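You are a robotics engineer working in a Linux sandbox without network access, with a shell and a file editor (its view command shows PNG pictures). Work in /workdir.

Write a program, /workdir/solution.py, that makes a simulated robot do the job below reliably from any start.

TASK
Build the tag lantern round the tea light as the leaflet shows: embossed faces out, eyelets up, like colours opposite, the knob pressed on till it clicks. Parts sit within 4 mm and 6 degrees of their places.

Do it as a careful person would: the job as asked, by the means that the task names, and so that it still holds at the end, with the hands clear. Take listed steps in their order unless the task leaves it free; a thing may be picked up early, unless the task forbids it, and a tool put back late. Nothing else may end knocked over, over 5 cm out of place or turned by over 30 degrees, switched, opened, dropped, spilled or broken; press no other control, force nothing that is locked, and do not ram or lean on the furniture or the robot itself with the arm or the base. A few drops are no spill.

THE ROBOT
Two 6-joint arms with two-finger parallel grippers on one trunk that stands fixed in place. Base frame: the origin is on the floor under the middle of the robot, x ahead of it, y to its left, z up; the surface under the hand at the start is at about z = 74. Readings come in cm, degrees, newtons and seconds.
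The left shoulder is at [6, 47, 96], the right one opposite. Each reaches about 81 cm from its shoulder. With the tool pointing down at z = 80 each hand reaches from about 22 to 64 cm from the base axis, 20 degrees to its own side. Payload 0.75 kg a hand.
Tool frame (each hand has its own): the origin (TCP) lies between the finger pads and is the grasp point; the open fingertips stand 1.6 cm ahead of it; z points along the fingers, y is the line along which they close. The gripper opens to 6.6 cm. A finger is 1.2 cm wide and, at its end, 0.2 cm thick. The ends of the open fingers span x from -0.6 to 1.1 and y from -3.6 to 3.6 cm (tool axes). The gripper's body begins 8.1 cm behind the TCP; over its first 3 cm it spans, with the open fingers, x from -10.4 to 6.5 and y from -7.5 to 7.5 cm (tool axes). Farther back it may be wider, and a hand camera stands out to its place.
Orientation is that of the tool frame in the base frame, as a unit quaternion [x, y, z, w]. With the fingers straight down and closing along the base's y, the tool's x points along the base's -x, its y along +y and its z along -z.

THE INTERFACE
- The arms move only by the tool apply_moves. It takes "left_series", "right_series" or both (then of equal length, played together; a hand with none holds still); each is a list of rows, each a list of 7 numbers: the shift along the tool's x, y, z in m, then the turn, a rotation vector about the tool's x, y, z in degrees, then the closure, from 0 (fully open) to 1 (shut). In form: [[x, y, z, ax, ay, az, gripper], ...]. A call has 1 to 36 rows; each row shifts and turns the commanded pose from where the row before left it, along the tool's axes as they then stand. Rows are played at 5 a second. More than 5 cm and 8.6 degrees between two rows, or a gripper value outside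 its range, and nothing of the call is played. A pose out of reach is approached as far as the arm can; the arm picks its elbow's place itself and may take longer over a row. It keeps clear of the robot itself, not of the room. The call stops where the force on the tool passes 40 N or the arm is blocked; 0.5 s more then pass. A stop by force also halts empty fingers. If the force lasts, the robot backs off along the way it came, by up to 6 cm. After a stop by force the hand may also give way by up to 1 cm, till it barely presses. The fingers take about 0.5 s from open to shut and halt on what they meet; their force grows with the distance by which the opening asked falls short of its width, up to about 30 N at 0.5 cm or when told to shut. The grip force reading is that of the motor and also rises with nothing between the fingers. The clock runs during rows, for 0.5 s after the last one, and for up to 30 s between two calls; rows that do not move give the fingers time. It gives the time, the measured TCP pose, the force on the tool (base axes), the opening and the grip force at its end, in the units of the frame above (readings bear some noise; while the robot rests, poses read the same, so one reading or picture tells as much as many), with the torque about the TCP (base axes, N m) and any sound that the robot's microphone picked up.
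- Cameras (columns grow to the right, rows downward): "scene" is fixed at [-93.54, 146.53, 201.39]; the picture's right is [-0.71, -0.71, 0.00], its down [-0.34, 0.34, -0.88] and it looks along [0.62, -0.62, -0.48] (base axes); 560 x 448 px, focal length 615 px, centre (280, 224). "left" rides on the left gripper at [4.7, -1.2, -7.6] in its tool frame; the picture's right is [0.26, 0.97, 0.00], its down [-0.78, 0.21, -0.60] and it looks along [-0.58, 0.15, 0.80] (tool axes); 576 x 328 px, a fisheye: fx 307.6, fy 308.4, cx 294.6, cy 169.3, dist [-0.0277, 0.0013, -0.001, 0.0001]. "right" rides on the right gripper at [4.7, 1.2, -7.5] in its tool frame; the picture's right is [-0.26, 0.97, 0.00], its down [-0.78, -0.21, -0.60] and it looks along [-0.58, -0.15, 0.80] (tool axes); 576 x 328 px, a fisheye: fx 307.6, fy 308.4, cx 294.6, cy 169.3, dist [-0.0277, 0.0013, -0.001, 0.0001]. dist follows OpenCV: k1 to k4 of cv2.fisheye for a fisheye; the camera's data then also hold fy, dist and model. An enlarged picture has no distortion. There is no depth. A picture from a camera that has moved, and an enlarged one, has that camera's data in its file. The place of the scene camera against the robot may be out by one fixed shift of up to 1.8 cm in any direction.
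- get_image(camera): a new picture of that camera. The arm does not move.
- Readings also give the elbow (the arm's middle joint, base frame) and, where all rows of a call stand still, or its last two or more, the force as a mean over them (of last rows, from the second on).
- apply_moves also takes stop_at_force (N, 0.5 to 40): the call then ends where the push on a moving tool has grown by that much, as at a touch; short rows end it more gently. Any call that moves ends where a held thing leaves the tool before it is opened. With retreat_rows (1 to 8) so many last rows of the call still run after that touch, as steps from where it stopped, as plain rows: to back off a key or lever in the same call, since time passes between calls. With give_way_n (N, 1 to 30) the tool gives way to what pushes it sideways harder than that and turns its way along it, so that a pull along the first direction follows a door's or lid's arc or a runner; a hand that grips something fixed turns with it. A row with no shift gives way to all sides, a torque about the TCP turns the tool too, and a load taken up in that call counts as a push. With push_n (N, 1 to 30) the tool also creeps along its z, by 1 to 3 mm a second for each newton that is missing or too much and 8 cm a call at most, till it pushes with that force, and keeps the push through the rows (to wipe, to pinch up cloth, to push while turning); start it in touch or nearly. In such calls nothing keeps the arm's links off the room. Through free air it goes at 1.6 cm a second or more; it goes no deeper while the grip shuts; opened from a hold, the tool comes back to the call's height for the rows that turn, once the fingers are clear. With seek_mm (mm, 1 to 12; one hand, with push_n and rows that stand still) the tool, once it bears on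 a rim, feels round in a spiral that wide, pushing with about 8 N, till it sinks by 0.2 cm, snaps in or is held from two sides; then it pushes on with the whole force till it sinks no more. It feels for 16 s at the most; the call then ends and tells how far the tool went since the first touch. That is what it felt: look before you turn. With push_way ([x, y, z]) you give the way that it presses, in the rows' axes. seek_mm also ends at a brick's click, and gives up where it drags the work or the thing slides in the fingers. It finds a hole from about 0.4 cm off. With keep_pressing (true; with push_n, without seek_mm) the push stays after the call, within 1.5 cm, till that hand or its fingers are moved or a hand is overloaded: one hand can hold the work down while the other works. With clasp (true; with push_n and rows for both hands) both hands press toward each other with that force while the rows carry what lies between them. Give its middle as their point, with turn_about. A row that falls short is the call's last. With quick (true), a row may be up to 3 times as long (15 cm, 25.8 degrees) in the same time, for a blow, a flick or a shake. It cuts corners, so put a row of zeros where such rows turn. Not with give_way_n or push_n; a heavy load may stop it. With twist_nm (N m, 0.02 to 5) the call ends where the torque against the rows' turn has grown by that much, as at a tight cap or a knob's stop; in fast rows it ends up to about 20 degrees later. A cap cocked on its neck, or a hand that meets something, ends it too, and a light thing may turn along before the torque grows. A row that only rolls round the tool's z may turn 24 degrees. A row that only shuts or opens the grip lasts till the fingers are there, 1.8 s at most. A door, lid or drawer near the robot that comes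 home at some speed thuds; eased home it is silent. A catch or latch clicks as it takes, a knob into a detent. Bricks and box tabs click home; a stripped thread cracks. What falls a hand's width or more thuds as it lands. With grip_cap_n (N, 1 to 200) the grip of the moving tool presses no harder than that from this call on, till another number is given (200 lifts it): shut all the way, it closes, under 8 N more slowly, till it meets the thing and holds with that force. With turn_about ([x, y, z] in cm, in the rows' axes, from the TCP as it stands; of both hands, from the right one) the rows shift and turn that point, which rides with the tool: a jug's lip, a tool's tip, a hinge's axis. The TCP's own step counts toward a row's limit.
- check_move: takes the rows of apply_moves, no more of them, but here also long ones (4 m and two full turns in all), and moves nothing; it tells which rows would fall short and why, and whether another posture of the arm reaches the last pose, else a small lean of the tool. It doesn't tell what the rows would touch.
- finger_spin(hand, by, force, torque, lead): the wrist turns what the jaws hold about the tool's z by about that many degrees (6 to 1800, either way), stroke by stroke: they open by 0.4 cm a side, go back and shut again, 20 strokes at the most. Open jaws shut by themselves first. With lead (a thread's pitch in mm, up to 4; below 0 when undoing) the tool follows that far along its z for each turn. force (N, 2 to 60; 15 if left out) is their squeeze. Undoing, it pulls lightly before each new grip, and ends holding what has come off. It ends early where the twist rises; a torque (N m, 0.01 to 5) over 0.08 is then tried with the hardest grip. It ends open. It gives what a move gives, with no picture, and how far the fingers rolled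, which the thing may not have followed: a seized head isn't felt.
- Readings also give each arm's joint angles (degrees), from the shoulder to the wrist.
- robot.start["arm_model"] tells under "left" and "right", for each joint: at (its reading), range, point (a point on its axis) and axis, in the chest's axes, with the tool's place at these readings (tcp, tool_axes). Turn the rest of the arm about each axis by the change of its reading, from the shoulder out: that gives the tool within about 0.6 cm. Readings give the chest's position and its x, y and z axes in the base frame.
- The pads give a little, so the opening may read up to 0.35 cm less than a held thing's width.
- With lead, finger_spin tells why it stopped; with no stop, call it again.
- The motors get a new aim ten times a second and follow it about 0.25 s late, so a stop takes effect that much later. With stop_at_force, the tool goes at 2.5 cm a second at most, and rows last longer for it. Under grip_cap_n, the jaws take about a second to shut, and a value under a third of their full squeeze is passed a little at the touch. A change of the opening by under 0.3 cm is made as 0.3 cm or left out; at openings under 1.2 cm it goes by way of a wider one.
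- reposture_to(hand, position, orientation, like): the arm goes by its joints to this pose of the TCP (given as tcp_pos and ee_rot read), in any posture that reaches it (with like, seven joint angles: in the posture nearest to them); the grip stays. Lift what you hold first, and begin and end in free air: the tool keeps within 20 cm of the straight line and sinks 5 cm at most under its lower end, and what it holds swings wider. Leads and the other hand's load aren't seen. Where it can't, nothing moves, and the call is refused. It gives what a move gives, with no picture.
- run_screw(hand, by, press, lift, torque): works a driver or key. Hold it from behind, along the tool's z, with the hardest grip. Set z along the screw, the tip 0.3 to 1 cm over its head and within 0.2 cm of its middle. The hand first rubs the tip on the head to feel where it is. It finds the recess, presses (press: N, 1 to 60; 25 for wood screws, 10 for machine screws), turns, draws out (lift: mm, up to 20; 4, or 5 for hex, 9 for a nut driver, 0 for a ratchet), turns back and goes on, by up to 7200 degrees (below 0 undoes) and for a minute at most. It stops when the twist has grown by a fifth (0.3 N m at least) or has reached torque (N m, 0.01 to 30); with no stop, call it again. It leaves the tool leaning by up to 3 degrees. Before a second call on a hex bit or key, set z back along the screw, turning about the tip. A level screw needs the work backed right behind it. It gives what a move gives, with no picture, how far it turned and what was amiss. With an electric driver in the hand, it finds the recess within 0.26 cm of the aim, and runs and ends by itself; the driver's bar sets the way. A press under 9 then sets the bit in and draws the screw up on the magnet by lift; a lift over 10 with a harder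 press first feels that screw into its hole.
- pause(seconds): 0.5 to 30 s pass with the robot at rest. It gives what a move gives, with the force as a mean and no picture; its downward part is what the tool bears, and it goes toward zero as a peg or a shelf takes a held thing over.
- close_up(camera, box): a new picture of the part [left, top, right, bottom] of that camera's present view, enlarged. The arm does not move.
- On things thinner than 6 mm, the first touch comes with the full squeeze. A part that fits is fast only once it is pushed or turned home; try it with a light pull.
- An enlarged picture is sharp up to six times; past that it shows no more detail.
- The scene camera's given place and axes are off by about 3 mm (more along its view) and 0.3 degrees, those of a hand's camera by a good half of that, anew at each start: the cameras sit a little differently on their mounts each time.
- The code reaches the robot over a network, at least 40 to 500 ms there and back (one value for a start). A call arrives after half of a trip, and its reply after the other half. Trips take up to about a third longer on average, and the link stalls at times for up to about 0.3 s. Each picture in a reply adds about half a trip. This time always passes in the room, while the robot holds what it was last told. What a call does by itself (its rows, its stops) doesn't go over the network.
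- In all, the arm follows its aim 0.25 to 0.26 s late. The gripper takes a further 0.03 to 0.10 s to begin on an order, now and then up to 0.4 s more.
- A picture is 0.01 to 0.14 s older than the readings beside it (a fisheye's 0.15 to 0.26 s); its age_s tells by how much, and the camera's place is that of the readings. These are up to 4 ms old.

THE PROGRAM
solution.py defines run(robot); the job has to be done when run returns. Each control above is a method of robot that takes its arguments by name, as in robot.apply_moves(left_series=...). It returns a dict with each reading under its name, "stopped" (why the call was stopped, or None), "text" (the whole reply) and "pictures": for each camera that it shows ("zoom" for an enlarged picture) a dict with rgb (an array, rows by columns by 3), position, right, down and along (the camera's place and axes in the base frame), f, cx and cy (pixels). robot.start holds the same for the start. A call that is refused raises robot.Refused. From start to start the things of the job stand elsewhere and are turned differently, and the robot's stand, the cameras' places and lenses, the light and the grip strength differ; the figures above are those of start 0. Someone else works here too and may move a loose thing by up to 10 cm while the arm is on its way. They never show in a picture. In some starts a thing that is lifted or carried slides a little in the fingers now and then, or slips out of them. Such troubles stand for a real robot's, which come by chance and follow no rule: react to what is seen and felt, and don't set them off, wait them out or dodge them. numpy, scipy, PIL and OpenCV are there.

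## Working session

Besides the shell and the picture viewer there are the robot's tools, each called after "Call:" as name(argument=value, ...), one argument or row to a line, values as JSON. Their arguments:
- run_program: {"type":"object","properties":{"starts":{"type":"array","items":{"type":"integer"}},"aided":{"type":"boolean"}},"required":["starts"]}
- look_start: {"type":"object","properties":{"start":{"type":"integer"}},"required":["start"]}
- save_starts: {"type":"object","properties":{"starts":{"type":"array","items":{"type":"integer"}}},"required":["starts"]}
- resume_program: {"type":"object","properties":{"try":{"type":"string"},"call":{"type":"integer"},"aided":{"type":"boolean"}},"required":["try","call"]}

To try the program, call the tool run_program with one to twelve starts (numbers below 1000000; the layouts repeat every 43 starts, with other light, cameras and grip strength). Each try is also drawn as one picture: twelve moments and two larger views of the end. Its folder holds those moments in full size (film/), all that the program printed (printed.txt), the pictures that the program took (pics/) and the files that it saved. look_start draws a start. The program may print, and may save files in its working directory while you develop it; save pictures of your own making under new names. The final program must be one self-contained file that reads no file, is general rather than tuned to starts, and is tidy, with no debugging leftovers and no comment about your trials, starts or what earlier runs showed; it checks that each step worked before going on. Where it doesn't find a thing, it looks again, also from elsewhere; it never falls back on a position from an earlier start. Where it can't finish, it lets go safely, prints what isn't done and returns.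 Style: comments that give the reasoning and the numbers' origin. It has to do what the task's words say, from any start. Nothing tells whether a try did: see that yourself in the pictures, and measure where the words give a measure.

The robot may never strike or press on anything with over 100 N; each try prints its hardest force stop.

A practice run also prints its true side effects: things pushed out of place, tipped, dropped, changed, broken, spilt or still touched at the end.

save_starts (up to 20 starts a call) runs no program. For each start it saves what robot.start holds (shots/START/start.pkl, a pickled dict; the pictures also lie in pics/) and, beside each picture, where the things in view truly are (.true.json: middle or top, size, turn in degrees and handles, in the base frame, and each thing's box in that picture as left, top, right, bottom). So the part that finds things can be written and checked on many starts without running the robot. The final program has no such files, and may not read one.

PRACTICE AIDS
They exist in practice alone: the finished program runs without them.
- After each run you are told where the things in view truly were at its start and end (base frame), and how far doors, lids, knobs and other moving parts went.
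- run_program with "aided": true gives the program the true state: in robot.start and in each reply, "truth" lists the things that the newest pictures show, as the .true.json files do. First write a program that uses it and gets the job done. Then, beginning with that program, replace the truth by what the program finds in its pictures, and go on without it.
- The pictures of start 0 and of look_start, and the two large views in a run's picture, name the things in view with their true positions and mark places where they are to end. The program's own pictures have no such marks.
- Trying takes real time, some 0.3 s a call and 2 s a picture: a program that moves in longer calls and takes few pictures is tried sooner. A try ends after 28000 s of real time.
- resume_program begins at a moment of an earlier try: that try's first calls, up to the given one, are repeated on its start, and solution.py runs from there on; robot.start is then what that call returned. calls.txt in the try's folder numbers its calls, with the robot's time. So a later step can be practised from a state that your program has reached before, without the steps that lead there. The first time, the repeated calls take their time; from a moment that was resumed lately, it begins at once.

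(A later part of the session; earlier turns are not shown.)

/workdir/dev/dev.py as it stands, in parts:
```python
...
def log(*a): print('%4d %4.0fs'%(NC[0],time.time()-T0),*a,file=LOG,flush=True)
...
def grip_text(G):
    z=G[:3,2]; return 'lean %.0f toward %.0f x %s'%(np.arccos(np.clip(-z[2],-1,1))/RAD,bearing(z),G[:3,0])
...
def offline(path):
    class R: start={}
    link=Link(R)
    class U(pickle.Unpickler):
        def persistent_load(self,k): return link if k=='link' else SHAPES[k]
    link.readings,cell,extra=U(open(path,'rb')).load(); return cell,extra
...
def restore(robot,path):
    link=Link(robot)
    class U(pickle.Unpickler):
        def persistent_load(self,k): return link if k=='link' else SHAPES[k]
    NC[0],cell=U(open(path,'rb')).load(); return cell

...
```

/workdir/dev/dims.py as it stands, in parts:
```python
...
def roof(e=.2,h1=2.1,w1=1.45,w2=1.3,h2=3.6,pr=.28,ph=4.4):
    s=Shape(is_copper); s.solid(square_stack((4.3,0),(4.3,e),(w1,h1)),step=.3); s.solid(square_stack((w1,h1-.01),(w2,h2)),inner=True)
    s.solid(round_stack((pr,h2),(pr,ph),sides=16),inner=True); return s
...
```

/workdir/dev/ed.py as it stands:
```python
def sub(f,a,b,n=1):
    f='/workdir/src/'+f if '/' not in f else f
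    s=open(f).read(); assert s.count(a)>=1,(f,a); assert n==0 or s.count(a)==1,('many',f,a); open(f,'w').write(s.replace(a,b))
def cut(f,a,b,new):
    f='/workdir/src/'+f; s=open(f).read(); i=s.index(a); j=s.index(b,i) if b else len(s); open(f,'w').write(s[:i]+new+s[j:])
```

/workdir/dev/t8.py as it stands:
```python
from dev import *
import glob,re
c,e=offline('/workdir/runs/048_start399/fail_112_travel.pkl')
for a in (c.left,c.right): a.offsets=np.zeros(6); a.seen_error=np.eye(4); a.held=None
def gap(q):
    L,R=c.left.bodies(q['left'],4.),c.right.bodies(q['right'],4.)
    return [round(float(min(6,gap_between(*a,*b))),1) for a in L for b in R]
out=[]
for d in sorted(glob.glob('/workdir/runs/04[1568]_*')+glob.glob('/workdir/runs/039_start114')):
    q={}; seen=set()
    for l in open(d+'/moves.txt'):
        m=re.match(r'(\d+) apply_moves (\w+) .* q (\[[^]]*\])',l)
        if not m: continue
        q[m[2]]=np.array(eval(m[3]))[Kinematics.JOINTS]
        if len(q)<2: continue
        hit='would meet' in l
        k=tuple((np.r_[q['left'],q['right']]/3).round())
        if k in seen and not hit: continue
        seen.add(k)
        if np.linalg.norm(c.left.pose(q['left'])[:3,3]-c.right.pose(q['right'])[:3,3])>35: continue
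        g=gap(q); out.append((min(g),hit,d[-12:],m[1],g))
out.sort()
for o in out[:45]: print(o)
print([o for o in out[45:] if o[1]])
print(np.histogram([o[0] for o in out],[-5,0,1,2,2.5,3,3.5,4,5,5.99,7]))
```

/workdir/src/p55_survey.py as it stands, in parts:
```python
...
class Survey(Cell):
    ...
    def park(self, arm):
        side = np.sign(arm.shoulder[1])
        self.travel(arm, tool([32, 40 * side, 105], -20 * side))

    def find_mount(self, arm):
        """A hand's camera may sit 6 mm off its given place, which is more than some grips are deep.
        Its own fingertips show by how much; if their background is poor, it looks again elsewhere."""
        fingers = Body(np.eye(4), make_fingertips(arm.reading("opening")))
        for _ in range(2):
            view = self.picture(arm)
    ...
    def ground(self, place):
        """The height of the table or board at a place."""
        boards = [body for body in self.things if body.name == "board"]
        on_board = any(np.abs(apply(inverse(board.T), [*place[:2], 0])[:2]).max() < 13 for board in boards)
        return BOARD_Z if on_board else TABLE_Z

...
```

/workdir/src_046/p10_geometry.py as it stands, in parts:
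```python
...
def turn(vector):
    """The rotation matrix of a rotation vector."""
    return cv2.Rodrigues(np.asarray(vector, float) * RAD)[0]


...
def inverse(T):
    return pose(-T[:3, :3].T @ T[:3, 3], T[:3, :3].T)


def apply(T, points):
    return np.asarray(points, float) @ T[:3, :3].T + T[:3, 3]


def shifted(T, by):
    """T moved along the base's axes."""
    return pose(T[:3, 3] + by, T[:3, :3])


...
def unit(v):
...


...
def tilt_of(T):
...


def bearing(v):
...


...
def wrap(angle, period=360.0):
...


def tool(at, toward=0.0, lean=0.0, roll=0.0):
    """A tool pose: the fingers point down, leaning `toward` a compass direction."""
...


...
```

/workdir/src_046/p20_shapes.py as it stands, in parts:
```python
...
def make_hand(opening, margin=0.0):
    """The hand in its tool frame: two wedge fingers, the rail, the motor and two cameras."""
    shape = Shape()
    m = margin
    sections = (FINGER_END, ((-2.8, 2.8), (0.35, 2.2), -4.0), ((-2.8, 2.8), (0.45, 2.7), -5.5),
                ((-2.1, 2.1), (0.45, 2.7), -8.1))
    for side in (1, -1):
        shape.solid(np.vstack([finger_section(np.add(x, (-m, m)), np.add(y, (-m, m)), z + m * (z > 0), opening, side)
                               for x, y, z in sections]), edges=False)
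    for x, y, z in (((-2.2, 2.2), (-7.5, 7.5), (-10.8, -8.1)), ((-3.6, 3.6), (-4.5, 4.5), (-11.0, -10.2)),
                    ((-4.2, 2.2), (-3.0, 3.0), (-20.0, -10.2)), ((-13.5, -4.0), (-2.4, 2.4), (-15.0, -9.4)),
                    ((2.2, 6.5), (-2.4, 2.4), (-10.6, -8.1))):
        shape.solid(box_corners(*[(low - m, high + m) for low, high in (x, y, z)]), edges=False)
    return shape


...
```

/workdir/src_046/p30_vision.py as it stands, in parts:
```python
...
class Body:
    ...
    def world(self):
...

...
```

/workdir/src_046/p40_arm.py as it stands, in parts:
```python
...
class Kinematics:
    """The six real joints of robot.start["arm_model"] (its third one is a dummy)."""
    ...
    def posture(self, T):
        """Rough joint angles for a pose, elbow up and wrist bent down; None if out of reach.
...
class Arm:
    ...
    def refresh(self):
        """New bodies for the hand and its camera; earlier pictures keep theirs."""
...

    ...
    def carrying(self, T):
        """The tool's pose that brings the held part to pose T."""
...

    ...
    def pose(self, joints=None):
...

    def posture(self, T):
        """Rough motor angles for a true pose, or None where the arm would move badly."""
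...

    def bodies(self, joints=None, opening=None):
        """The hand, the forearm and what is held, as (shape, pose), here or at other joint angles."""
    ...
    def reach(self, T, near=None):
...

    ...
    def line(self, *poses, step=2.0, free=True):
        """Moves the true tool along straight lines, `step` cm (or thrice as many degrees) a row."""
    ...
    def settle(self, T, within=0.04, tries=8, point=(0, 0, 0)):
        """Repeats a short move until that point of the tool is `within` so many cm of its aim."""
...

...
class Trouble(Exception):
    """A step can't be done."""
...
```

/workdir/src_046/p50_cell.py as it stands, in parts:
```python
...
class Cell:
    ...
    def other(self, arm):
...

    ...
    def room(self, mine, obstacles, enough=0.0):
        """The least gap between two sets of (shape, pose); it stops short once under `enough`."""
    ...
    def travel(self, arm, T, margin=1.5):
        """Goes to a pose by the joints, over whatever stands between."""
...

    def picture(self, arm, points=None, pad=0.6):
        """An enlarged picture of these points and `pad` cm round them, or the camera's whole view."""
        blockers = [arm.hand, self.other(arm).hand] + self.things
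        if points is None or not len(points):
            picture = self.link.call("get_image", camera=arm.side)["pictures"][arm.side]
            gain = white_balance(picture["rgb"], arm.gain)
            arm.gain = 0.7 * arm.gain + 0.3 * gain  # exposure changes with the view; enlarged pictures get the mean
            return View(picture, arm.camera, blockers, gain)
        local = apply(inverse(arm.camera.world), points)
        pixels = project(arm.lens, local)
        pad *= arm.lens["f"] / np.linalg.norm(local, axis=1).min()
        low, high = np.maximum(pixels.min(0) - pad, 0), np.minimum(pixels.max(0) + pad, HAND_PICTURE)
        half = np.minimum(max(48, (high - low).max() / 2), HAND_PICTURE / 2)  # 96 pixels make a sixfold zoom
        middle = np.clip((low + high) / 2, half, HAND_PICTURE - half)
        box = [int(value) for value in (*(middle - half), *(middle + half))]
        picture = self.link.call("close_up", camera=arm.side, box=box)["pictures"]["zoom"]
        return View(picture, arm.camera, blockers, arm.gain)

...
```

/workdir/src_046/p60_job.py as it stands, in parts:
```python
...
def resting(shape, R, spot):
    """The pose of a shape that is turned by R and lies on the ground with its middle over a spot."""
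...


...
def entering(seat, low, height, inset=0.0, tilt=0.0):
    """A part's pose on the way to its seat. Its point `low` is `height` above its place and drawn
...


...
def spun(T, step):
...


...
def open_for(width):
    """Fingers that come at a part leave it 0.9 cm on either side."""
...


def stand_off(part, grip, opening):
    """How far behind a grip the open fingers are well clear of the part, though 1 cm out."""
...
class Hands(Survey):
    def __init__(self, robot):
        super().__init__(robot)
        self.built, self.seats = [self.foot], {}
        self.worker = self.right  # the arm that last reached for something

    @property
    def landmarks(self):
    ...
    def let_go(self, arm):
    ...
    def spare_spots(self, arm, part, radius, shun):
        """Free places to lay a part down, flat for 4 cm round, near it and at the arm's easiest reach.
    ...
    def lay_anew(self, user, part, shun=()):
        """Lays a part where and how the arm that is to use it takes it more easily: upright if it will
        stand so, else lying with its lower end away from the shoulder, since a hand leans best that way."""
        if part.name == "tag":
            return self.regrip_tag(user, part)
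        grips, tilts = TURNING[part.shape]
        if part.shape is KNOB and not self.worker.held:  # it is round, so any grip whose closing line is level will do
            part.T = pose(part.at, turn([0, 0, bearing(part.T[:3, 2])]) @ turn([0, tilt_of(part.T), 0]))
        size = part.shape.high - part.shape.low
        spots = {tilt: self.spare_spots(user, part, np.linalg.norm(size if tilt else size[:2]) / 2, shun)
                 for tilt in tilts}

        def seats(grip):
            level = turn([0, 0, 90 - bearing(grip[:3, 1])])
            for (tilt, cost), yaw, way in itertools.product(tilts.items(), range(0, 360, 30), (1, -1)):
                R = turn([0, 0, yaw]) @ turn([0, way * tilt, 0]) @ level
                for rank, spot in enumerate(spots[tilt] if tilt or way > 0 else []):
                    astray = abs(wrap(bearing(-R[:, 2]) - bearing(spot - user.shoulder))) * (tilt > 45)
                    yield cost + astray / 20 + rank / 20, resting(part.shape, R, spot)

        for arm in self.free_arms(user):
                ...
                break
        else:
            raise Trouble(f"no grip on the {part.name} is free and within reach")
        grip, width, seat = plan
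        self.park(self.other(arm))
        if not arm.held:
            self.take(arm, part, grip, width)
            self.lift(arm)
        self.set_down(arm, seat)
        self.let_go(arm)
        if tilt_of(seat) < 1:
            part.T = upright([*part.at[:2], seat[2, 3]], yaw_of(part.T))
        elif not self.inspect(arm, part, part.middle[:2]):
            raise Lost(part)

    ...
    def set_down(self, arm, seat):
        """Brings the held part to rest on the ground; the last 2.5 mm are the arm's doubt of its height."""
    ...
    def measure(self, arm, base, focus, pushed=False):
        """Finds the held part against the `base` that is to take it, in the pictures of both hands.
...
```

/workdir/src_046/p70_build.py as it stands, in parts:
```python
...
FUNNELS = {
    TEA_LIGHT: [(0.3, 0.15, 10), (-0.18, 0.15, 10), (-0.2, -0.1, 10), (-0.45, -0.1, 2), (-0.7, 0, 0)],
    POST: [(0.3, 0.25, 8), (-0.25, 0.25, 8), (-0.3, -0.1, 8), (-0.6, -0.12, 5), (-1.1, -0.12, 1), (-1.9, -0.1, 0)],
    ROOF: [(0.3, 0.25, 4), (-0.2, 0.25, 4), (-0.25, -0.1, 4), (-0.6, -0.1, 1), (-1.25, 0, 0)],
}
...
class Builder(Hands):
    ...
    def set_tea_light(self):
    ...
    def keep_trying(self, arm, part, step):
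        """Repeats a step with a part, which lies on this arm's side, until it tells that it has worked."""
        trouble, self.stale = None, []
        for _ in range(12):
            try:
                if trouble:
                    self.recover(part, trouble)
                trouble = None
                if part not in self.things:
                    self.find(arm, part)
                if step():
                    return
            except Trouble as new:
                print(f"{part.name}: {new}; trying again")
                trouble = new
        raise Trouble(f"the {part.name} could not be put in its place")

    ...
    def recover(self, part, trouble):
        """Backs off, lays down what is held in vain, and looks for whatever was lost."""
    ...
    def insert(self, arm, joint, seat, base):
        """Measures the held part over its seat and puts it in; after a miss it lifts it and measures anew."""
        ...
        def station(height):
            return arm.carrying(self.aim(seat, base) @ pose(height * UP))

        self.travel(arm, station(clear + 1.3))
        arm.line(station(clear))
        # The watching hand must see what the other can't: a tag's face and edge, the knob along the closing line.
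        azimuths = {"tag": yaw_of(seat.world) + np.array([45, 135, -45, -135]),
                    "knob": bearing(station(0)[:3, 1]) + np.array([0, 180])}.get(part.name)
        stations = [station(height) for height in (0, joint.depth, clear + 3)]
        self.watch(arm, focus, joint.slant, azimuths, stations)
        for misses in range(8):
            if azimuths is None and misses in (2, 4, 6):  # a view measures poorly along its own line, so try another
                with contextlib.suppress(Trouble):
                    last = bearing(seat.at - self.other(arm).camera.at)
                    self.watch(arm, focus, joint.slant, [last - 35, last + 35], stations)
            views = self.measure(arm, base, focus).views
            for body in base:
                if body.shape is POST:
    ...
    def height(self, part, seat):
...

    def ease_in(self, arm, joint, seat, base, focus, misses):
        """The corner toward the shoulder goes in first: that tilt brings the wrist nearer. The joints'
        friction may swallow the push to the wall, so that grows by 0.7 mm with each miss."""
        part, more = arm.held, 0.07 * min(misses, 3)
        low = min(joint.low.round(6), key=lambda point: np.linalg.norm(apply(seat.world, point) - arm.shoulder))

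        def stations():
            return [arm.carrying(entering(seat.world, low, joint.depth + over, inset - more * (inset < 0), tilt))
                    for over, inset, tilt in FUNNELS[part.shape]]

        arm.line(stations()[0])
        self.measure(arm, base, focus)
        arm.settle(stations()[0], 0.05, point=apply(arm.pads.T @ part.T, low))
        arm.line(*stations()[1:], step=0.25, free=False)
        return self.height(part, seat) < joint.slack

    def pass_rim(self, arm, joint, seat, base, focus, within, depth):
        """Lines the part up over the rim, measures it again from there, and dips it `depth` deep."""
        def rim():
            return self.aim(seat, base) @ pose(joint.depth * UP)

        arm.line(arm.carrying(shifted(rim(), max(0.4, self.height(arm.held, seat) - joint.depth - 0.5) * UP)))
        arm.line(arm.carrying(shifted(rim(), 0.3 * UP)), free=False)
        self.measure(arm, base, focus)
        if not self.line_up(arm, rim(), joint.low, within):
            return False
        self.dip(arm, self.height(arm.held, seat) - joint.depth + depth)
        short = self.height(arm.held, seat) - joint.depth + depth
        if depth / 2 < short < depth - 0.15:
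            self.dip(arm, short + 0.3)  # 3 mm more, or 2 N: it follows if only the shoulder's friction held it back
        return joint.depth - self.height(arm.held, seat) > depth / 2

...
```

```bash
cd /workdir/dev; cat > t9.py <<'E'
exec(open('t8.py').read().split('out=[]')[0])
H=make_hand(4.)
out=[]
for d in sorted(glob.glob('/workdir/runs/04[1568]_*')+glob.glob('/workdir/runs/039_start114')):
    q={}; seen=set()
    for l in open(d+'/moves.txt'):
        m=re.match(r'(\d+) apply_moves (\w+) .* q (\[[^]]*\])',l)
        if not m: continue
        q[m[2]]=np.array(eval(m[3]))[Kinematics.JOINTS]
        if len(q)<2: continue
        hit='would meet' in l
        k=(hit,)+tuple((np.r_[q['left'],q['right']]/4).round())
        if k in seen: continue
        seen.add(k)
        TL,TR=c.left.pose(q['left']),c.right.pose(q['right'])
        for nm,A,B in (('L',TL,TR),('R',TR,TL)):
            P=apply(inverse(A)@B,H.dots); dd=np.linalg.norm(P-[0,0,-17],axis=1); i=dd.argmin()
            if dd[i]<12: out.append((round(dd[i],1),hit,d[-12:],m[1],nm,P[i].round(1).tolist(),H.dots[i].round(1).tolist()))
out.sort()
for o in out[:30]: print(*o)
print()
for o in out[30:]:
    if o[1]: print(*o)
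E
python t9.py; rm -f log.txt moves.txt
```

```text
6.0 True 041_start114 317 L [5.5, 0.4, -19.4] [-1.7, -3.4, -1.8]
6.1 True 045_start315 554 L [-3.9, -4.2, -19.1] [-2.5, 4.0, -3.4]
6.2 True 039_start114 303 L [5.7, 0.2, -19.6] [-1.7, -3.4, -1.8]
6.3 False 039_start114 305 L [5.8, 0.1, -19.3] [-1.2, -3.0, -0.6]
6.5 False 039_start114 307 L [6.0, 0.2, -19.4] [-1.2, -3.0, -0.6]
6.5 False 039_start114 311 L [4.4, -2.7, -20.9] [-0.2, -2.0, 1.6]
6.5 True 039_start114 310 L [4.4, -2.7, -20.9] [-0.2, -2.0, 1.6]
6.6 False 039_start114 308 L [6.1, 0.2, -19.5] [-1.2, -3.0, -0.6]
6.7 False 046_start354 421 R [4.1, 5.1, -18.3] [-13.5, 1.0, -9.4]
6.8 False 046_start354 426 R [3.7, 5.3, -19.1] [-13.5, 1.7, -9.4]
6.8 False 046_start354 427 R [3.6, 5.1, -19.8] [-13.5, 1.7, -9.4]
6.9 False 041_start216 227 L [-2.3, -6.2, -19.2] [-13.5, -2.4, -9.4]
7.0 True 039_start114 309 L [4.4, -1.0, -22.3] [-0.2, -2.0, 1.6]
7.1 False 046_start354 432 R [3.5, 5.1, -20.6] [-13.5, 1.7, -9.4]
7.3 False 041_start221 480 R [4.2, 5.6, -18.9] [-13.5, 2.4, -9.4]
7.3 False 041_start224 438 R [4.6, 5.6, -17.2] [-13.5, 0.3, -9.4]
7.3 False 041_start224 443 R [5.0, 5.2, -17.8] [-13.5, -0.3, -9.4]
7.3 False 048_start407 458 R [4.9, 5.3, -18.2] [-13.5, 2.4, -9.4]
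7.4 False 041_start216 221 L [-2.7, -4.0, -22.6] [-13.5, 0.3, -9.4]
7.4 False 041_start216 222 L [-2.2, -4.2, -22.7] [-13.5, 1.0, -9.4]
7.4 False 041_start216 223 L [-2.7, -4.0, -22.6] [-13.5, 0.3, -9.4]
7.4 False 041_start221 485 R [4.2, 5.6, -19.4] [-13.5, 2.4, -9.4]
7.4 False 041_start224 444 R [4.9, 5.3, -18.6] [-13.5, -0.3, -9.4]
7.4 False 045_start315 431 R [5.3, 4.7, -19.0] [-13.5, 2.4, -9.4]
7.4 False 048_start396 440 R [5.1, 5.3, -17.7] [-13.5, -0.3, -9.4]
7.5 False 041_start216 216 L [-2.7, -4.0, -22.7] [-13.5, 0.3, -9.4]
7.5 False 046_start345 206 L [-2.6, -4.0, -22.7] [-13.5, 0.3, -9.4]
7.5 False 046_start346 438 R [3.5, 6.6, -17.2] [-13.5, 1.7, -9.4]
7.5 False 048_start406 427 R [4.4, 6.0, -17.9] [-13.5, 2.4, -9.4]
7.6 False 041_start221 493 R [4.1, 5.8, -19.7] [-13.5, 2.4, -9.4]

7.6 True 048_start399 109 L [4.0, -6.3, -18.6] [-2.0, 3.6, -2.3]
```

```bash
cd /workdir && sed -n '/checkpoint 13/,$p' runs/048_start417/log.txt | grep -v "^  \|^$" | cut -c1-215 | head -70; grep -n "checkpoint" runs/048_start417/log.txt | tail -3; grep "knob" runs/048_start410/log.txt | cut -c1-215
```

```text
230: 572  667s == checkpoint 10
246: 618  722s == checkpoint 11
260: 655  774s == checkpoint 12
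  74   76s   examine knob [ 45. -45.] share 0.86
  76   79s inspect True [  0.84 138.  ] knob at [ 45.27 -45.26  75.28] yaw 2 tilt 179.7 | err [0.57 0.64 0.18] yaw -23 true tilt 180
 736  872s   examine knob [ 45. -45.] share 0.83
 738  878s inspect True [  0.83 140.  ] knob at [ 45.28 -45.25  75.29] yaw 3 tilt 179.4 | err [0.58 0.65 0.19] yaw -22 true tilt 180
 738  878s plan NONE knob
 738  878s plan NONE knob
 738  883s plan right knob pick lean 31 toward -29 x [ 0.75 -0.43  0.51] seat lean 50 toward -150 x [ 0.56  0.32 -0.77] [ 42.11 -47.    75.08] tilt 100 q [ 14.  25. 131. -89.  22. -58.] [  9.  54.  77. -20.  98. 162
 745  890s   at grip [  0.6 134. ] knob at [ 45.3  -45.22  75.34] yaw 179 tilt 176.9 | err [0.6  0.68 0.24] yaw -26 true tilt 180
 748  891s took [  0.09 133.  ] open 1.85 F [0.5, -1.3, 0.4] knob at [ 45.39 -45.31  75.39] yaw 179 tilt 176.6 | err [0.69 0.59 0.19] yaw -26 true tilt 180
 754  900s set down knob at [ 42.18 -46.84  75.08] yaw -77 tilt 100.1 | err [0.88 0.86 0.08] yaw -29 true tilt 97 F [-4.6, 0.0, 5.7]
 760  905s   examine knob [ 42.18 -46.84] share 0.94
 762  912s inspect True [  0.91 123.  ] knob at [ 42.04 -46.94  75.09] yaw -60 tilt 90.8 | err [0.64 0.66 0.09] yaw -1 true tilt 90
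 762  912s plan NONE knob
 762  912s plan NONE knob
 762  916s plan right knob pick lean 31 toward 31 x [0.73 0.45 0.51] seat lean 50 toward -60 x [-0.32  0.56 -0.77] [ 45.11 -47.    75.22] tilt 10 q [-12.  22. 138.  94.  23.  40.] [ 24.  35. 121. -80.  53. 147.]
 770  924s   at grip [  0.85 132.  ] knob at [ 42.05 -46.99  75.16] yaw -40 tilt 90.1 | err [0.65 0.61 0.16] yaw 19 true tilt 90
 776  926s took [  0.48 132.  ] open 1.85 F [-0.4, -0.5, 0.0] knob at [ 42.03 -46.98  75.14] yaw 81 tilt 90.2 | err [0.63 0.62 0.14] yaw -40 true tilt 90
 782  932s set down knob at [ 45.34 -46.92  75.36] yaw -59 tilt 9.5 | err [0.54 0.78 0.16] yaw -34 true tilt 10 F [-6.8, -1.3, 11.4]
 788  937s   examine knob [ 45.34 -46.92] share 0.91
 790  941s inspect True [  0.9 104. ] knob at [ 45.25 -46.82  75.21] yaw 0 tilt 0.4 | err [0.55 0.68 0.11] yaw 26 true tilt 0
 790  941s plan right knob pick lean 0 toward -123 x [-0.86 -0.5   0.01] seat lean 0 toward -107 x [-0.76 -0.65  0.  ] [35.02 -6.35 92.9 ] tilt 0 q [  1.  29. 110.  -4.  43. -32.] [55. 31. 67. -4. 84. 12.]
 797  945s   at grip [ 0.9 66. ] knob at [ 45.26 -46.81  75.21] yaw 1 tilt 0.3 | err [0.56 0.69 0.11] yaw 27 true tilt 0
 798  946s took [ 0.22 66.  ] open 1.85 F [0.7, -0.8, 1.6] knob at [ 45.33 -46.87  75.16] yaw 1 tilt 0.4 | err [0.63 0.73 0.06] yaw 27 true tilt 0
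 872  994s confirm True [0.02 0.04 0.14] [-0.4 -0.6 -0.3] [  0.93 190.  ] knob at [35.26 -6.11 93.04] yaw 9 tilt 0.6 | err [0.16 0.79 0.04] yaw 27 true tilt 0
```

```bash
cd /workdir && sed -n '/checkpoint 12/,$p' runs/048_start417/log.txt | grep -v "^$" | grep "plan right\|plan left\|inspect\|set down\|took" | cut -c1-215 | head -34; ls runs/048_start417/*.pkl
```

```text
 669  792s inspect True [  0.8 147. ] knob at [ 47.24 -43.95  75.42] yaw 6 tilt 125.8 | err [-0.36 -0.55  0.32] yaw -40 true tilt 125
 669  798s plan right knob pick lean 26 toward -85 x [-0.07  0.9  -0.44] seat lean 10 toward 180 x [-0.98 -0.    0.17] [ 46.11 -47.    75.  ] tilt 90 q [ 18.  35. 102. -33.  53. 127.] [ 1. 36. 98. -1. 56.  3.]
 678  805s took [  0.12 136.  ] open 1.85 F [-4.1, -1.0, 1.8] knob at [ 47.4  -43.9   75.47] yaw -86 tilt 125.2 | err [-0.2  -0.5   0.37] yaw -42 true tilt 126
 683  811s set down knob at [ 46.28 -46.88  75.21] yaw 22 tilt 90.5 | err [-0.12 -0.48  0.21] yaw 20 true tilt 91 F [-2.9, 0.8, 8.7]
 690  823s inspect True [  0.78 118.  ] knob at [ 46.22 -46.87  75.11] yaw -110 tilt 90.6 | err [-0.18 -0.47  0.11] yaw -21 true tilt 90
 690  824s plan right knob pick lean 1 toward 0 x [-1.   -0.   -0.01] seat lean 0 toward 90 x [-1.  0.  0.] [ 49.11 -47.    75.  ] tilt 90 q [  1.  30. 108.  -1.  41.   3.] [  1.  34. 100.  -1.  46.   3.]
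 699  831s took [  0.16 124.  ] open 1.85 F [3.0, 0.1, 0.4] knob at [ 46.25 -46.78  75.07] yaw 65 tilt 90.3 | err [-0.15 -0.48  0.07] yaw -26 true tilt 90
 704  835s set down knob at [ 49.07 -47.02  74.97] yaw 170 tilt 89.8 | err [-0.13 -0.52 -0.03] yaw -10 true tilt 90 F [-2.5, -0.2, 6.3]
 711  846s inspect True [  0.77 118.  ] knob at [ 49.08 -47.04  75.01] yaw 53 tilt 89.7 | err [-0.12 -0.54  0.01] yaw -38 true tilt 90
 711  847s plan right knob pick lean 0 toward 180 x [-1.  0.  0.] seat lean 0 toward 90 x [-1.  0.  0.] [ 49.11 -47.    75.  ] tilt 90 q [  1.  34. 100.  -1.  46.   3.] [  1.  34. 100.  -1.  46.   3.]
 723  855s took [  0.22 124.  ] open 1.85 F [0.3, 0.4, -0.5] knob at [ 49.02 -47.04  74.95] yaw 89 tilt 90.0 | err [-0.18 -0.54 -0.05] yaw -2 true tilt 90
 728  859s set down knob at [ 49.37 -46.95  74.91] yaw -22 tilt 90.2 | err [-0.23 -0.55 -0.09] yaw -23 true tilt 90 F [-7.5, 0.2, 2.4]
 735  870s inspect True [  0.8 117. ] knob at [ 49.37 -46.98  75.17] yaw -88 tilt 89.9 | err [-0.23 -0.58  0.17] yaw 1 true tilt 90
 735  872s plan right knob pick lean 0 toward -180 x [-1.   -0.01  0.  ] seat lean 0 toward 90 x [-1.  0.  0.] [ 49.11 -47.    75.  ] tilt 90 q [ 1. 35. 99. -1. 46.  2.] [  1.  34. 100.  -1.  46.   3.]
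 743  879s took [  0.12 124.  ] open 1.85 F [0.9, 0.4, 2.5] knob at [ 49.38 -46.91  74.94] yaw 106 tilt 89.9 | err [-0.12 -0.51 -0.06] yaw 15 true tilt 90
 748  883s set down knob at [ 49.03 -46.95  74.88] yaw -170 tilt 89.6 | err [-0.07 -0.55 -0.12] yaw 10 true tilt 90 F [-1.8, -0.2, 5.8]
 755  894s inspect True [  0.77 118.  ] knob at [ 48.99 -46.96  75.1 ] yaw -98 tilt 90.2 | err [-0.11 -0.46  0.1 ] yaw -9 true tilt 90
 755  895s plan right knob pick lean 0 toward -0 x [-1.  0. -0.] seat lean 0 toward 90 x [-1.  0.  0.] [ 49.11 -47.    75.  ] tilt 90 q [  1.  34. 100.  -1.  45.   3.] [  1.  34. 100.  -1.  46.   3.]
 766  900s took [  0.19 124.  ] open 1.85 F [0.0, 0.4, 1.7] knob at [ 49.02 -46.99  75.07] yaw 131 tilt 89.9 | err [-0.08 -0.49  0.07] yaw 41 true tilt 90
 771  903s set down knob at [ 49.24 -47.05  75.  ] yaw -23 tilt 90.2 | err [-0.06 -0.55  0.  ] yaw -24 true tilt 90 F [1.6, 0.4, 4.7]
 778  915s inspect True [  0.78 118.  ] knob at [ 49.25 -47.05  75.02] yaw -91 tilt 90.1 | err [-0.05 -0.55  0.02] yaw -2 true tilt 90
 778  918s plan right knob pick lean 0 toward -0 x [-1.  0. -0.] seat lean 0 toward 90 x [-1.  0.  0.] [ 49.11 -47.    75.  ] tilt 90 q [  1.  34. 100.  -1.  46.   3.] [  1.  34. 100.  -1.  46.   3.]
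 789  923s took [  0.21 124.  ] open 1.85 F [-2.7, 1.0, 0.4] knob at [ 49.18 -47.07  75.08] yaw 101 tilt 89.8 | err [-0.12 -0.47  0.08] yaw 11 true tilt 90
 794  926s set down knob at [ 49.2  -47.03  75.02] yaw 49 tilt 90.2 | err [-0.2  -0.53  0.02] yaw -42 true tilt 90 F [1.3, -0.5, 8.3]
 801  935s inspect True [  0.79 117.  ] knob at [ 49.2  -47.02  75.14] yaw -91 tilt 90.3 | err [-0.2  -0.52  0.14] yaw -2 true tilt 90
 801  936s plan right knob pick lean 0 toward 0 x [-1.   -0.   -0.01] seat lean 0 toward 90 x [-1.  0.  0.] [ 49.11 -47.    75.  ] tilt 90 q [  1.  34. 100.  -1.  46.   2.] [  1.  34. 100.  -1.  46.   3.]
 813  942s took [  0.13 124.  ] open 1.85 F [5.5, -0.2, 0.6] knob at [ 49.27 -47.06  75.14] yaw 47 tilt 90.3 | err [-0.23 -0.56  0.04] yaw -44 true tilt 90
 818  944s set down knob at [ 49.09 -46.85  74.98] yaw 147 tilt 89.8 | err [-0.11 -0.55 -0.02] yaw -33 true tilt 90 F [-7.0, 0.6, 7.7]
 825  952s inspect True [  0.82 118.  ] knob at [ 49.07 -46.82  75.12] yaw -93 tilt 90.5 | err [-0.13 -0.52  0.12] yaw -4 true tilt 90
 825  952s plan right knob pick lean 0 toward -0 x [-1.    0.   -0.01] seat lean 0 toward 90 x [-1.  0.  0.] [ 49.11 -47.    75.  ] tilt 90 q [  1.  34. 100.  -1.  45.   3.] [  1.  34. 100.  -1.  46.   3.]
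 834  956s took [  0.13 124.  ] open 1.85 F [-3.2, 0.6, 0.2] knob at [ 49.04 -46.74  75.11] yaw 90 tilt 90.0 | err [-0.16 -0.54  0.01] yaw -0 true tilt 90
 839  959s set down knob at [ 49.22 -46.99  74.97] yaw 4 tilt 90.3 | err [-0.18 -0.49 -0.03] yaw 3 true tilt 90 F [0.5, 0.5, 6.6]
 846  965s inspect True [  0.77 118.  ] knob at [ 49.23 -46.98  75.11] yaw -112 tilt 90.4 | err [-0.17 -0.48  0.11] yaw -23 true tilt 90
 846  966s plan right knob pick lean 0 toward -0 x [-1.    0.01 -0.01] seat lean 0 toward 90 x [-1.  0.  0.] [ 49.11 -47.    75.  ] tilt 90 q [  1.  34. 100.  -1.  46.   3.] [  1.  34. 100.  -1.  46.   3.]
runs/048_start417/cp_02.pkl
runs/048_start417/cp_03.pkl
runs/048_start417/cp_04.pkl
runs/048_start417/cp_05.pkl
runs/048_start417/cp_06.pkl
runs/048_start417/cp_07.pkl
runs/048_start417/cp_08.pkl
runs/048_start417/cp_09.pkl
runs/048_start417/cp_10.pkl
runs/048_start417/cp_11.pkl
runs/048_start417/cp_12.pkl
runs/048_start417/fail_669_plan.pkl
runs/048_start417/fail_690_plan.pkl
runs/048_start417/fail_711_plan.pkl
runs/048_start417/fail_735_plan.pkl
runs/048_start417/fail_755_plan.pkl
runs/048_start417/fail_778_plan.pkl
runs/048_start417/fail_801_plan.pkl
runs/048_start417/fail_825_plan.pkl
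runs/048_start417/fail_846_plan.pkl
runs/048_start417/fail_867_plan.pkl
runs/048_start417/fail_887_plan.pkl
runs/048_start417/fail_909_plan.pkl
```

```bash
cd /workdir/dev; cat > t10.py <<'E'
from dev import *
SAVE[0]=False
for n in (690,735,755):
    c,_=offline('/workdir/runs/048_start417/fail_%d_plan.pkl'%n)
    arm,part=c.right,c.knob
    print('knob',part.at,'axis bearing',bearing(part.T[:3,2]),'tilt',tilt_of(part.T),'front',c.table_front,[ (b.name,b.at) for b in c.things if b.name=='board'])
    part.T = pose(part.at, turn([0, 0, bearing(part.T[:3, 2])]) @ turn([0, tilt_of(part.T), 0]))
    size = part.shape.high - part.shape.low
    print(np.array(c.spare_spots(arm,part,np.linalg.norm(size)/2,()))[:,:3].tolist())
    obstacles=c.obstacles(arm,[part])
    for cost,grip,width in TURNING[KNOB][0]():
        T=part.world@grip
        if T[2,2]>-.3 or abs(T[2,1])>.1: continue
        op=open_for(width)
        st=[(T,op),(shifted(T,4*UP),2.),(T@pose([0,0,-stand_off(part,grip,op)]),op)]
        q=[arm.posture(S) for S,_ in st]
        raw=[arm.kinematics.posture(S) for S,_ in st]
        g=[round(c.room([(make_hand(o),S)],obstacles,-9),1) for S,o in st]
        if n==735 and min(g)>-1: print(grip_text(T),'rel lean',round(np.arccos(-grip[2,2])/RAD),[x is not None for x in q],g,raw[0].round(),raw[2].round())
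E
python t10.py; rm -f log.txt moves.txt
```

```text
knob [ 46.22 -46.87  75.11] axis bearing -179.8355613227265 tilt 90.60416815138842 front 25.31655206904317 [('board', array([48.58, 26.25, 74.77])), ('board', array([ 44.13, -26.46,  74.79]))]
[[49.10819935576008, -47.0, 74.0], [46.10819935576008, -47.0, 74.0], [49.10819935576008, -44.0, 74.0], [46.10819935576008, -44.0, 74.0], [43.10819935576008, -47.0, 74.0], [52.108199355760085, -47.0, 74.0], [43.10819935576008, -44.0, 74.0], [52.108199355760085, -44.0, 74.0]]
knob [ 49.37 -46.98  75.17] axis bearing -179.57464016855388 tilt 89.9469710900006 front 25.31655206904317 [('board', array([48.58, 26.25, 74.77])), ('board', array([ 44.13, -26.46,  74.79]))]
[[49.10819935576008, -47.0, 74.0], [49.10819935576008, -44.0, 74.0], [46.10819935576008, -47.0, 74.0], [46.10819935576008, -44.0, 74.0], [52.108199355760085, -47.0, 74.0], [52.108199355760085, -44.0, 74.0], [43.10819935576008, -47.0, 74.0], [43.10819935576008, -29.0, 74.8]]
lean 40 toward 0 x [0.77 0.01 0.64] rel lean 50 [False, False, False] [np.float64(0.3), np.float64(4.3), np.float64(4.4)] [ -0.  28. 132. 179.  20.   1.] [ -0.  14. 141. 178.  16.   1.]
lean 30 toward 0 x [0.87 0.01 0.5 ] rel lean 60 [False, False, False] [np.float64(0.5), np.float64(4.5), np.float64(5.3)] [ -0.  26. 126. 174.   2.   6.] [ -0.  13. 133.   4.   4. 175.]
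lean 20 toward 0 x [0.94 0.01 0.34] rel lean 70 [False, False, False] [np.float64(0.5), np.float64(4.5), np.float64(3.2)] [ -0.  27. 119.   1.  14. 179.] [ -0.  15. 123.   0.  22. 179.]
lean 10 toward 0 x [0.98 0.01 0.17] rel lean 80 [False, False, False] [np.float64(0.6), np.float64(4.6), np.float64(3.5)] [ -0.  29. 111.   0.  30. 179.] [ -0.  20. 112.   0.  38. 179.]
lean 0 toward -180 x [ 1.    0.01 -0.  ] rel lean 90 [False, False, False] [np.float64(0.7), np.float64(3.9), np.float64(3.7)] [  0.  33. 101.  -0.  45. 180.] [  0.  26. 100.  -0.  54. 180.]
lean 10 toward -180 x [ 0.98  0.01 -0.17] rel lean 100 [False, False, False] [np.float64(0.6), np.float64(4.6), np.float64(3.5)] [  0.  39.  91.  -0.  60. 180.] [  0.  34.  87.  -0.  69. 180.]
lean 20 toward -180 x [ 0.94  0.01 -0.34] rel lean 110 [False, False, False] [np.float64(0.5), np.float64(4.5), np.float64(3.2)] [  0.  46.  80.  -0.  75. 180.] [  0.  43.  72.  -0.  85. 180.]
lean 30 toward -180 x [ 0.87  0.01 -0.5 ] rel lean 120 [False, False, False] [np.float64(0.5), np.float64(4.5), np.float64(2.7)] [  0.  53.  67.  -0.  90. 180.] [  0.  55.  53.  -0. 102. 180.]
lean 40 toward -180 x [ 0.77  0.01 -0.64] rel lean 130 [False, False, False] [np.float64(0.5), np.float64(2.9), np.float64(-0.2)] [  0.  63.  53.  -0. 105. 180.] [  0.  74.  21.  -0. 125. 180.]
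lean 10 toward -180 x [-0.98 -0.01  0.17] rel lean 100 [True, True, True] [np.float64(-0.4), np.float64(1.5), np.float64(1.5)] [ 0. 40. 89. -0. 61. -0.] [ 0. 35. 85. -0. 70. -0.]
lean 0 toward -180 x [-1.   -0.01  0.  ] rel lean 90 [True, True, True] [np.float64(0.7), np.float64(4.1), np.float64(3.7)] [ 0. 34. 99. -0. 46. -0.] [ 0. 27. 98. -0. 55. -0.]
lean 10 toward 0 x [-0.98 -0.01 -0.17] rel lean 80 [True, True, True] [np.float64(0.6), np.float64(4.6), np.float64(3.5)] [ -0.  30. 109.   0.  31.  -1.] [ -0.  20. 111.   0.  39.  -1.]
lean 20 toward 0 x [-0.94 -0.01 -0.34] rel lean 70 [True, True, True] [np.float64(0.5), np.float64(4.5), np.float64(3.2)] [ -0.  27. 118.   1.  15.  -1.] [ -0.  16. 122.   0.  23.  -1.]
lean 30 toward 0 x [-0.87 -0.01 -0.5 ] rel lean 60 [False, False, False] [np.float64(0.5), np.float64(3.4), np.float64(5.3)] [  -0.   26.  125.  167.    1. -167.] [ -0.  13. 132.   3.   5.  -4.]
lean 40 toward 0 x [-0.77 -0.01 -0.64] rel lean 50 [False, False, False] [np.float64(0.5), np.float64(4.5), np.float64(5.0)] [  -0.   27.  132.  179.   19. -179.] [  -0.   14.  140.  178.   14. -179.]
lean 50 toward 0 x [-0.64 -0.   -0.77] rel lean 40 [False, False, False] [np.float64(0.5), np.float64(4.5), np.float64(4.3)] [  -0.   31.  136.  179.   37. -180.] [  -0.   19.  147.  179.   36. -180.]
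lean 60 toward 0 x [-0.5  -0.   -0.87] rel lean 30 [False, False, False] [np.float64(0.4), np.float64(4.4), np.float64(3.4)] [  -0.   37.  138.  179.   55. -180.] [  -0.   28.  151.  179.   59. -180.]
knob [ 48.99 -46.96  75.1 ] axis bearing 179.93371652808474 tilt 90.17934179397662 front 25.31655206904317 [('board', array([48.58, 26.25, 74.77])), ('board', array([ 44.13, -26.46,  74.79]))]
[[49.10819935576008, -47.0, 74.0], [49.10819935576008, -44.0, 74.0], [46.10819935576008, -47.0, 74.0], [46.10819935576008, -44.0, 74.0], [52.108199355760085, -47.0, 74.0], [52.108199355760085, -44.0, 74.0], [43.10819935576008, -47.0, 74.0], [43.10819935576008, -44.0, 74.0]]
```

```bash
cd /workdir/dev; cat > t11.py <<'E'
from load import *
import dev
from dev import offline
c,_=offline('/workdir/runs/048_start417/fail_735_plan.pkl')
load_plan=Hands.plan.__closure__[0].cell_contents if callable(Hands.plan.__closure__[0].cell_contents) else None
plan=[x.cell_contents for x in Hands.plan.__closure__ if getattr(x.cell_contents,'__name__','')=='plan'][0]
arm,part=c.right,c.knob
spotsets=[(49,-47),(43,-47),(52,-44),(43,-29),(46,-44),(37,-35)]
for x,y in spotsets[int(sys.argv[1])::2]:
    row=''
    for a in range(-90,91,15):
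        spot=np.array([x,y,c.ground((x,y))])
        part.T=resting(KNOB,turn([0,0,bearing(spot-arm.shoulder)+a+180])@turn([0,90,0]),spot)
        seats=[(0,c.roof.world@s) for s in spun(pose((CUPOLA_TOP + 1.1) * UP), 30)]
        if plan(c,arm,part,JOINTS[KNOB].grips(),lambda _:seats,3.5): row+='  D'; continue
        spots=c.spare_spots(arm,part,1.4,())
        def seats(grip):
            level = turn([0, 0, 90 - bearing(grip[:3, 1])])
            for tilt, yaw, way in itertools.product((0,10), range(0, 360, 30), (1, -1)):
                R = turn([0, 0, yaw]) @ turn([0, way * tilt, 0]) @ level
                for rank, s in enumerate(spots if tilt or way > 0 else []): yield tilt/20+rank/20, resting(part.shape, R, s)
        p=plan(c,arm,part,TURNING[KNOB][0](),seats,3)
        row+='  .' if p is None else '%3d'%round(tilt_of(p[2]))
    print((x,y),row,flush=True)
E
time (python t11.py 0 & python t11.py 1; wait); rm -f log.txt moves.txt
```

```text
(49, -47)  10 10 10 10 10 10  . 10 10  .  .  .  .
(43, -47)   0 10 10 10 10  .  .  . 10  .  .  .  .
(52, -44)  10 10 10 10 10 10  . 10 10 10  .  .  .
(43, -29)  10  0  0  0  0 10  . 10  0  0  0  0 10
(46, -44)  10  0 10 10  0  .  .  .  0 10  .  .  .
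(37, -35)   0  0 10 10 10  .  .  .  0  0  0  0  0
real	0m35.374s
user	1m0.915s
sys	0m0.131s
```

```bash
cd /workdir/dev && python - <<'E'
from ed import *
f='p60_job.py'
sub(f,'''        """Lays a part where and how the arm that is to use it takes it more easily: upright if it will
        stand so, else lying with its lower end away from the shoulder, since a hand leans best that way."""
''','''        """Lays a part where and how the arm that is to use it takes it more easily: upright if it will
        stand so, else lying with its lower end away from the shoulder, since a hand leans best that way,
        and 45 degrees outward, since a lean straight ahead would straighten the wrist."""
''')
sub(f,'''                    astray = abs(wrap(bearing(-R[:, 2]) - bearing(spot - user.shoulder))) * (tilt > 45)
                    yield cost + astray / 20 + rank / 20, resting(part.shape, R, spot)
''','''                    astray = abs(wrap(bearing(-R[:, 2]) - bearing(spot - user.shoulder) - outward)) * (tilt > 45)
                    tried = any(np.linalg.norm(T[:3, 3] - spot) < 7 and T[:3, 2] @ R[:, 2] > 0.9 for T in self.laid)
                    yield cost + astray / 20 + rank / 20 + 3 * tried, resting(part.shape, R, spot)
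''')
sub(f,'''        size = part.shape.high - part.shape.low
        spots''','''        size, outward = part.shape.high - part.shape.low, 45 * np.sign(user.shoulder[1])
        spots''')
sub(f,'''        self.set_down(arm, seat)
        self.let_go(arm)
        if tilt_of(seat) < 1:''','''        self.set_down(arm, seat)
        self.let_go(arm)
        self.laid.append(seat)
        if tilt_of(seat) < 1:''')
sub(f,'''        self.worker = self.right  # the arm that last reached for something
''','''        self.worker = self.right  # the arm that last reached for something
        self.laid = []  # poses in which the part in hand has been laid before, and so of no help
''')
f='p70_build.py'
sub(f,"trouble, self.stale = None, []","trouble, self.stale, self.laid = None, [], []")
sub(f,'''        stations = [station(height) for height in (0, joint.depth, clear + 3)]
''','''        stations = [station(height) for height in (0, joint.depth, clear + 3)] + self.funnel(arm, joint, seat)[:2]
''')
cut(f,"    def ease_in(self","    def pass_rim(",'''    def first_corner(self, arm, joint, seat):
        """The corner toward the shoulder goes in first: that tilt brings the wrist nearer."""
        return min(joint.low.round(6), key=lambda point: np.linalg.norm(apply(seat.world, point) - arm.shoulder))

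    def funnel(self, arm, joint, seat, misses=0):
        """The tool's poses for a part that goes in by a corner. The joints' friction may swallow
        the push to the wall, so that grows by 0.7 mm with each miss."""
        low, more = self.first_corner(arm, joint, seat), 0.07 * min(misses, 3)
        return [arm.carrying(entering(seat.world, low, joint.depth + over, inset - more * (inset < 0), tilt))
                for over, inset, tilt in FUNNELS.get(arm.held.shape, [])]

    def ease_in(self, arm, joint, seat, base, focus, misses):
        """Measures the part again once it is tilted over the rim, and leads it down the funnel."""
        part = arm.held
        arm.line(self.funnel(arm, joint, seat)[0])
        self.measure(arm, base, focus)
        first, *rest = self.funnel(arm, joint, seat, misses)
        arm.settle(first, 0.05, point=apply(arm.pads.T @ part.T, self.first_corner(arm, joint, seat)))
        arm.line(*rest, step=0.25, free=False)
        return self.height(part, seat) < joint.slack

''')
f='p20_shapes.py'
sub(f,'two wedge fingers, the rail, the motor and two cameras.','two wedge fingers, the rail, the motor, two cameras and the wrist.')
sub(f,'''((2.2, 6.5), (-2.4, 2.4), (-10.6, -8.1))):''','''((2.2, 6.5), (-2.4, 2.4), (-10.6, -8.1)), ((-4.2, 4.2), (-4.2, 4.2), (-23.0, -17.0))):''')
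f='p55_survey.py'
sub(f,'''        side = np.sign(arm.shoulder[1])
        self.travel(arm, tool([32, 40 * side, 105], -20 * side))
''','''        side = np.sign(arm.shoulder[1])
        aside = tool([32, 40 * side, 105], -20 * side)
        try:
            self.travel(arm, aside)
        except Trouble:
            self.draw_clear(arm)
            self.travel(arm, aside)
''')
f='p50_cell.py'
sub(f,'''    def picture(self, arm, points=None''','''    def draw_clear(self, arm):
        """The robot keeps its arms some 2.5 cm apart, and from there lets them move only away from
        each other. Of the 3 cm moves in 26 directions, the one that leaves the most room is made."""
        others, obstacles = self.other(arm).bodies(), self.obstacles(arm)

        def room_at(T):
            mine = arm.bodies(arm.reach(T))
            return min(self.room(mine, others, -9), self.room(mine, obstacles, -9) + 3)

        ends = [shifted(arm.pose(), 3 * unit(way)) for way in itertools.product((1, 0, -1), repeat=3) if any(way)]
        arm.line(max((T for T in ends if arm.posture(T) is not None), key=room_at, default=arm.pose()), step=3.5)

    def picture(self, arm, points=None''')
E
grep -n "def unit" -A3 ../src/p10_geometry.py; python -c "import dev"; rm -f log.txt moves.txt; cd ..; cat > solution.py <<'E'
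import sys; sys.path.insert(0,'/workdir/dev')
from dev import *
def run(robot):
    try:
        c=restore(robot,'/workdir/runs/048_start399/cp_rec110.pkl'); c.laid=[]
        for a in (c.left,c.right): a.refresh()
        c.recover(c.tea_light,Trouble('x'))
        c.set_tea_light(); log('ALL DONE')
    except Exception: log(traceback.format_exc())
E
sed -n '108,113p' runs/048_start399/calls.txt | cut -c1-150
```

```text
75:def unit(v):
76-    return v / np.maximum(np.linalg.norm(v, axis=-1, keepdims=True), 1e-12)
77-
78-
108 224.8 s apply_moves
109 225.6 s apply_moves
110 226.5 s apply_moves
111 227.4 s apply_moves
112 228.2 s apply_moves
113 229.1 s apply_moves
```

Call:
resume_program(
  try="048_start399",
  call=110,
  aided=true,
)

```text
start 399: the program ran to its end; ended at 271 s after 29 calls; force stops 0; side effects: none; picture: runs/049_start399/film.png
truly, at the start (base frame, cm): lantern foot middle [43.4, -0.3, 75.1], turned 150.0 degrees; battery tea light middle [54.1, 40.7, 76.3], turned 133.0 degrees; grooved post middle [53.5, 35.5, 81.5], turned -90.0 degrees; grooved post middle [53.5, 29.5, 81.5], turned -90.0 degrees; grooved post middle [53.5, 23.5, 81.5], turned -90.0 degrees; grooved post middle [53.5, 17.5, 81.5], turned -90.0 degrees; pink pierced tag middle [48.3, -20.1, 80.2], turned -85.0 degrees; teal pierced tag middle [49.1, -31.1, 80.2], turned -85.0 degrees; pink pierced tag middle [55.1, -30.6, 80.2], turned -85.0 degrees; teal pierced tag middle [54.2, -19.6, 80.2], turned -85.0 degrees; lantern top frame middle [42.4, 36.7, 75.8], turned 17.0 degrees; copper roof middle [32.0, -22.0, 77.4], turned -107.0 degrees; roof knob middle [46.3, -35.7, 75.9], turned 43.0 degrees; lantern tag board middle [44.7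, -25.9, 75.5], turned -85.0 degrees; lantern post board middle [45.0, 26.5, 75.1], turned -90.0 degrees
truly, at the end (base frame, cm): lantern foot middle [35.0, -6.1, 75.1], turned -172.0 degrees; battery tea light middle [35.1, -6.1, 77.5], turned 129.0 degrees; grooved post middle [53.5, 35.5, 81.5], turned -90.0 degrees; grooved post middle [53.5, 29.5, 81.5], turned -90.0 degrees; grooved post middle [53.5, 23.5, 81.5], turned -90.0 degrees; grooved post middle [53.5, 17.5, 81.5], turned -90.0 degrees; pink pierced tag middle [48.3, -20.1, 80.2], turned -85.0 degrees; teal pierced tag middle [49.1, -31.1, 80.2], turned -85.0 degrees; pink pierced tag middle [55.1, -30.6, 80.2], turned -85.0 degrees; teal pierced tag middle [54.2, -19.6, 80.2], turned -85.0 degrees; lantern top frame middle [42.4, 36.7, 75.8], turned 17.0 degrees; copper roof middle [32.0, -22.0, 77.4], turned -107.0 degrees; roof knob middle [46.3, -35.7, 75.9], turned 43.0 degrees; lantern tag board middle [44.7, -25.9, 75.5], turned -85.0 degrees; lantern post board middle [45.0, 26.5, 75.1], turned -90.0 degrees; lantern leaflet middle [75.0, 5.5, 87.3], turned -101.0 degrees
```

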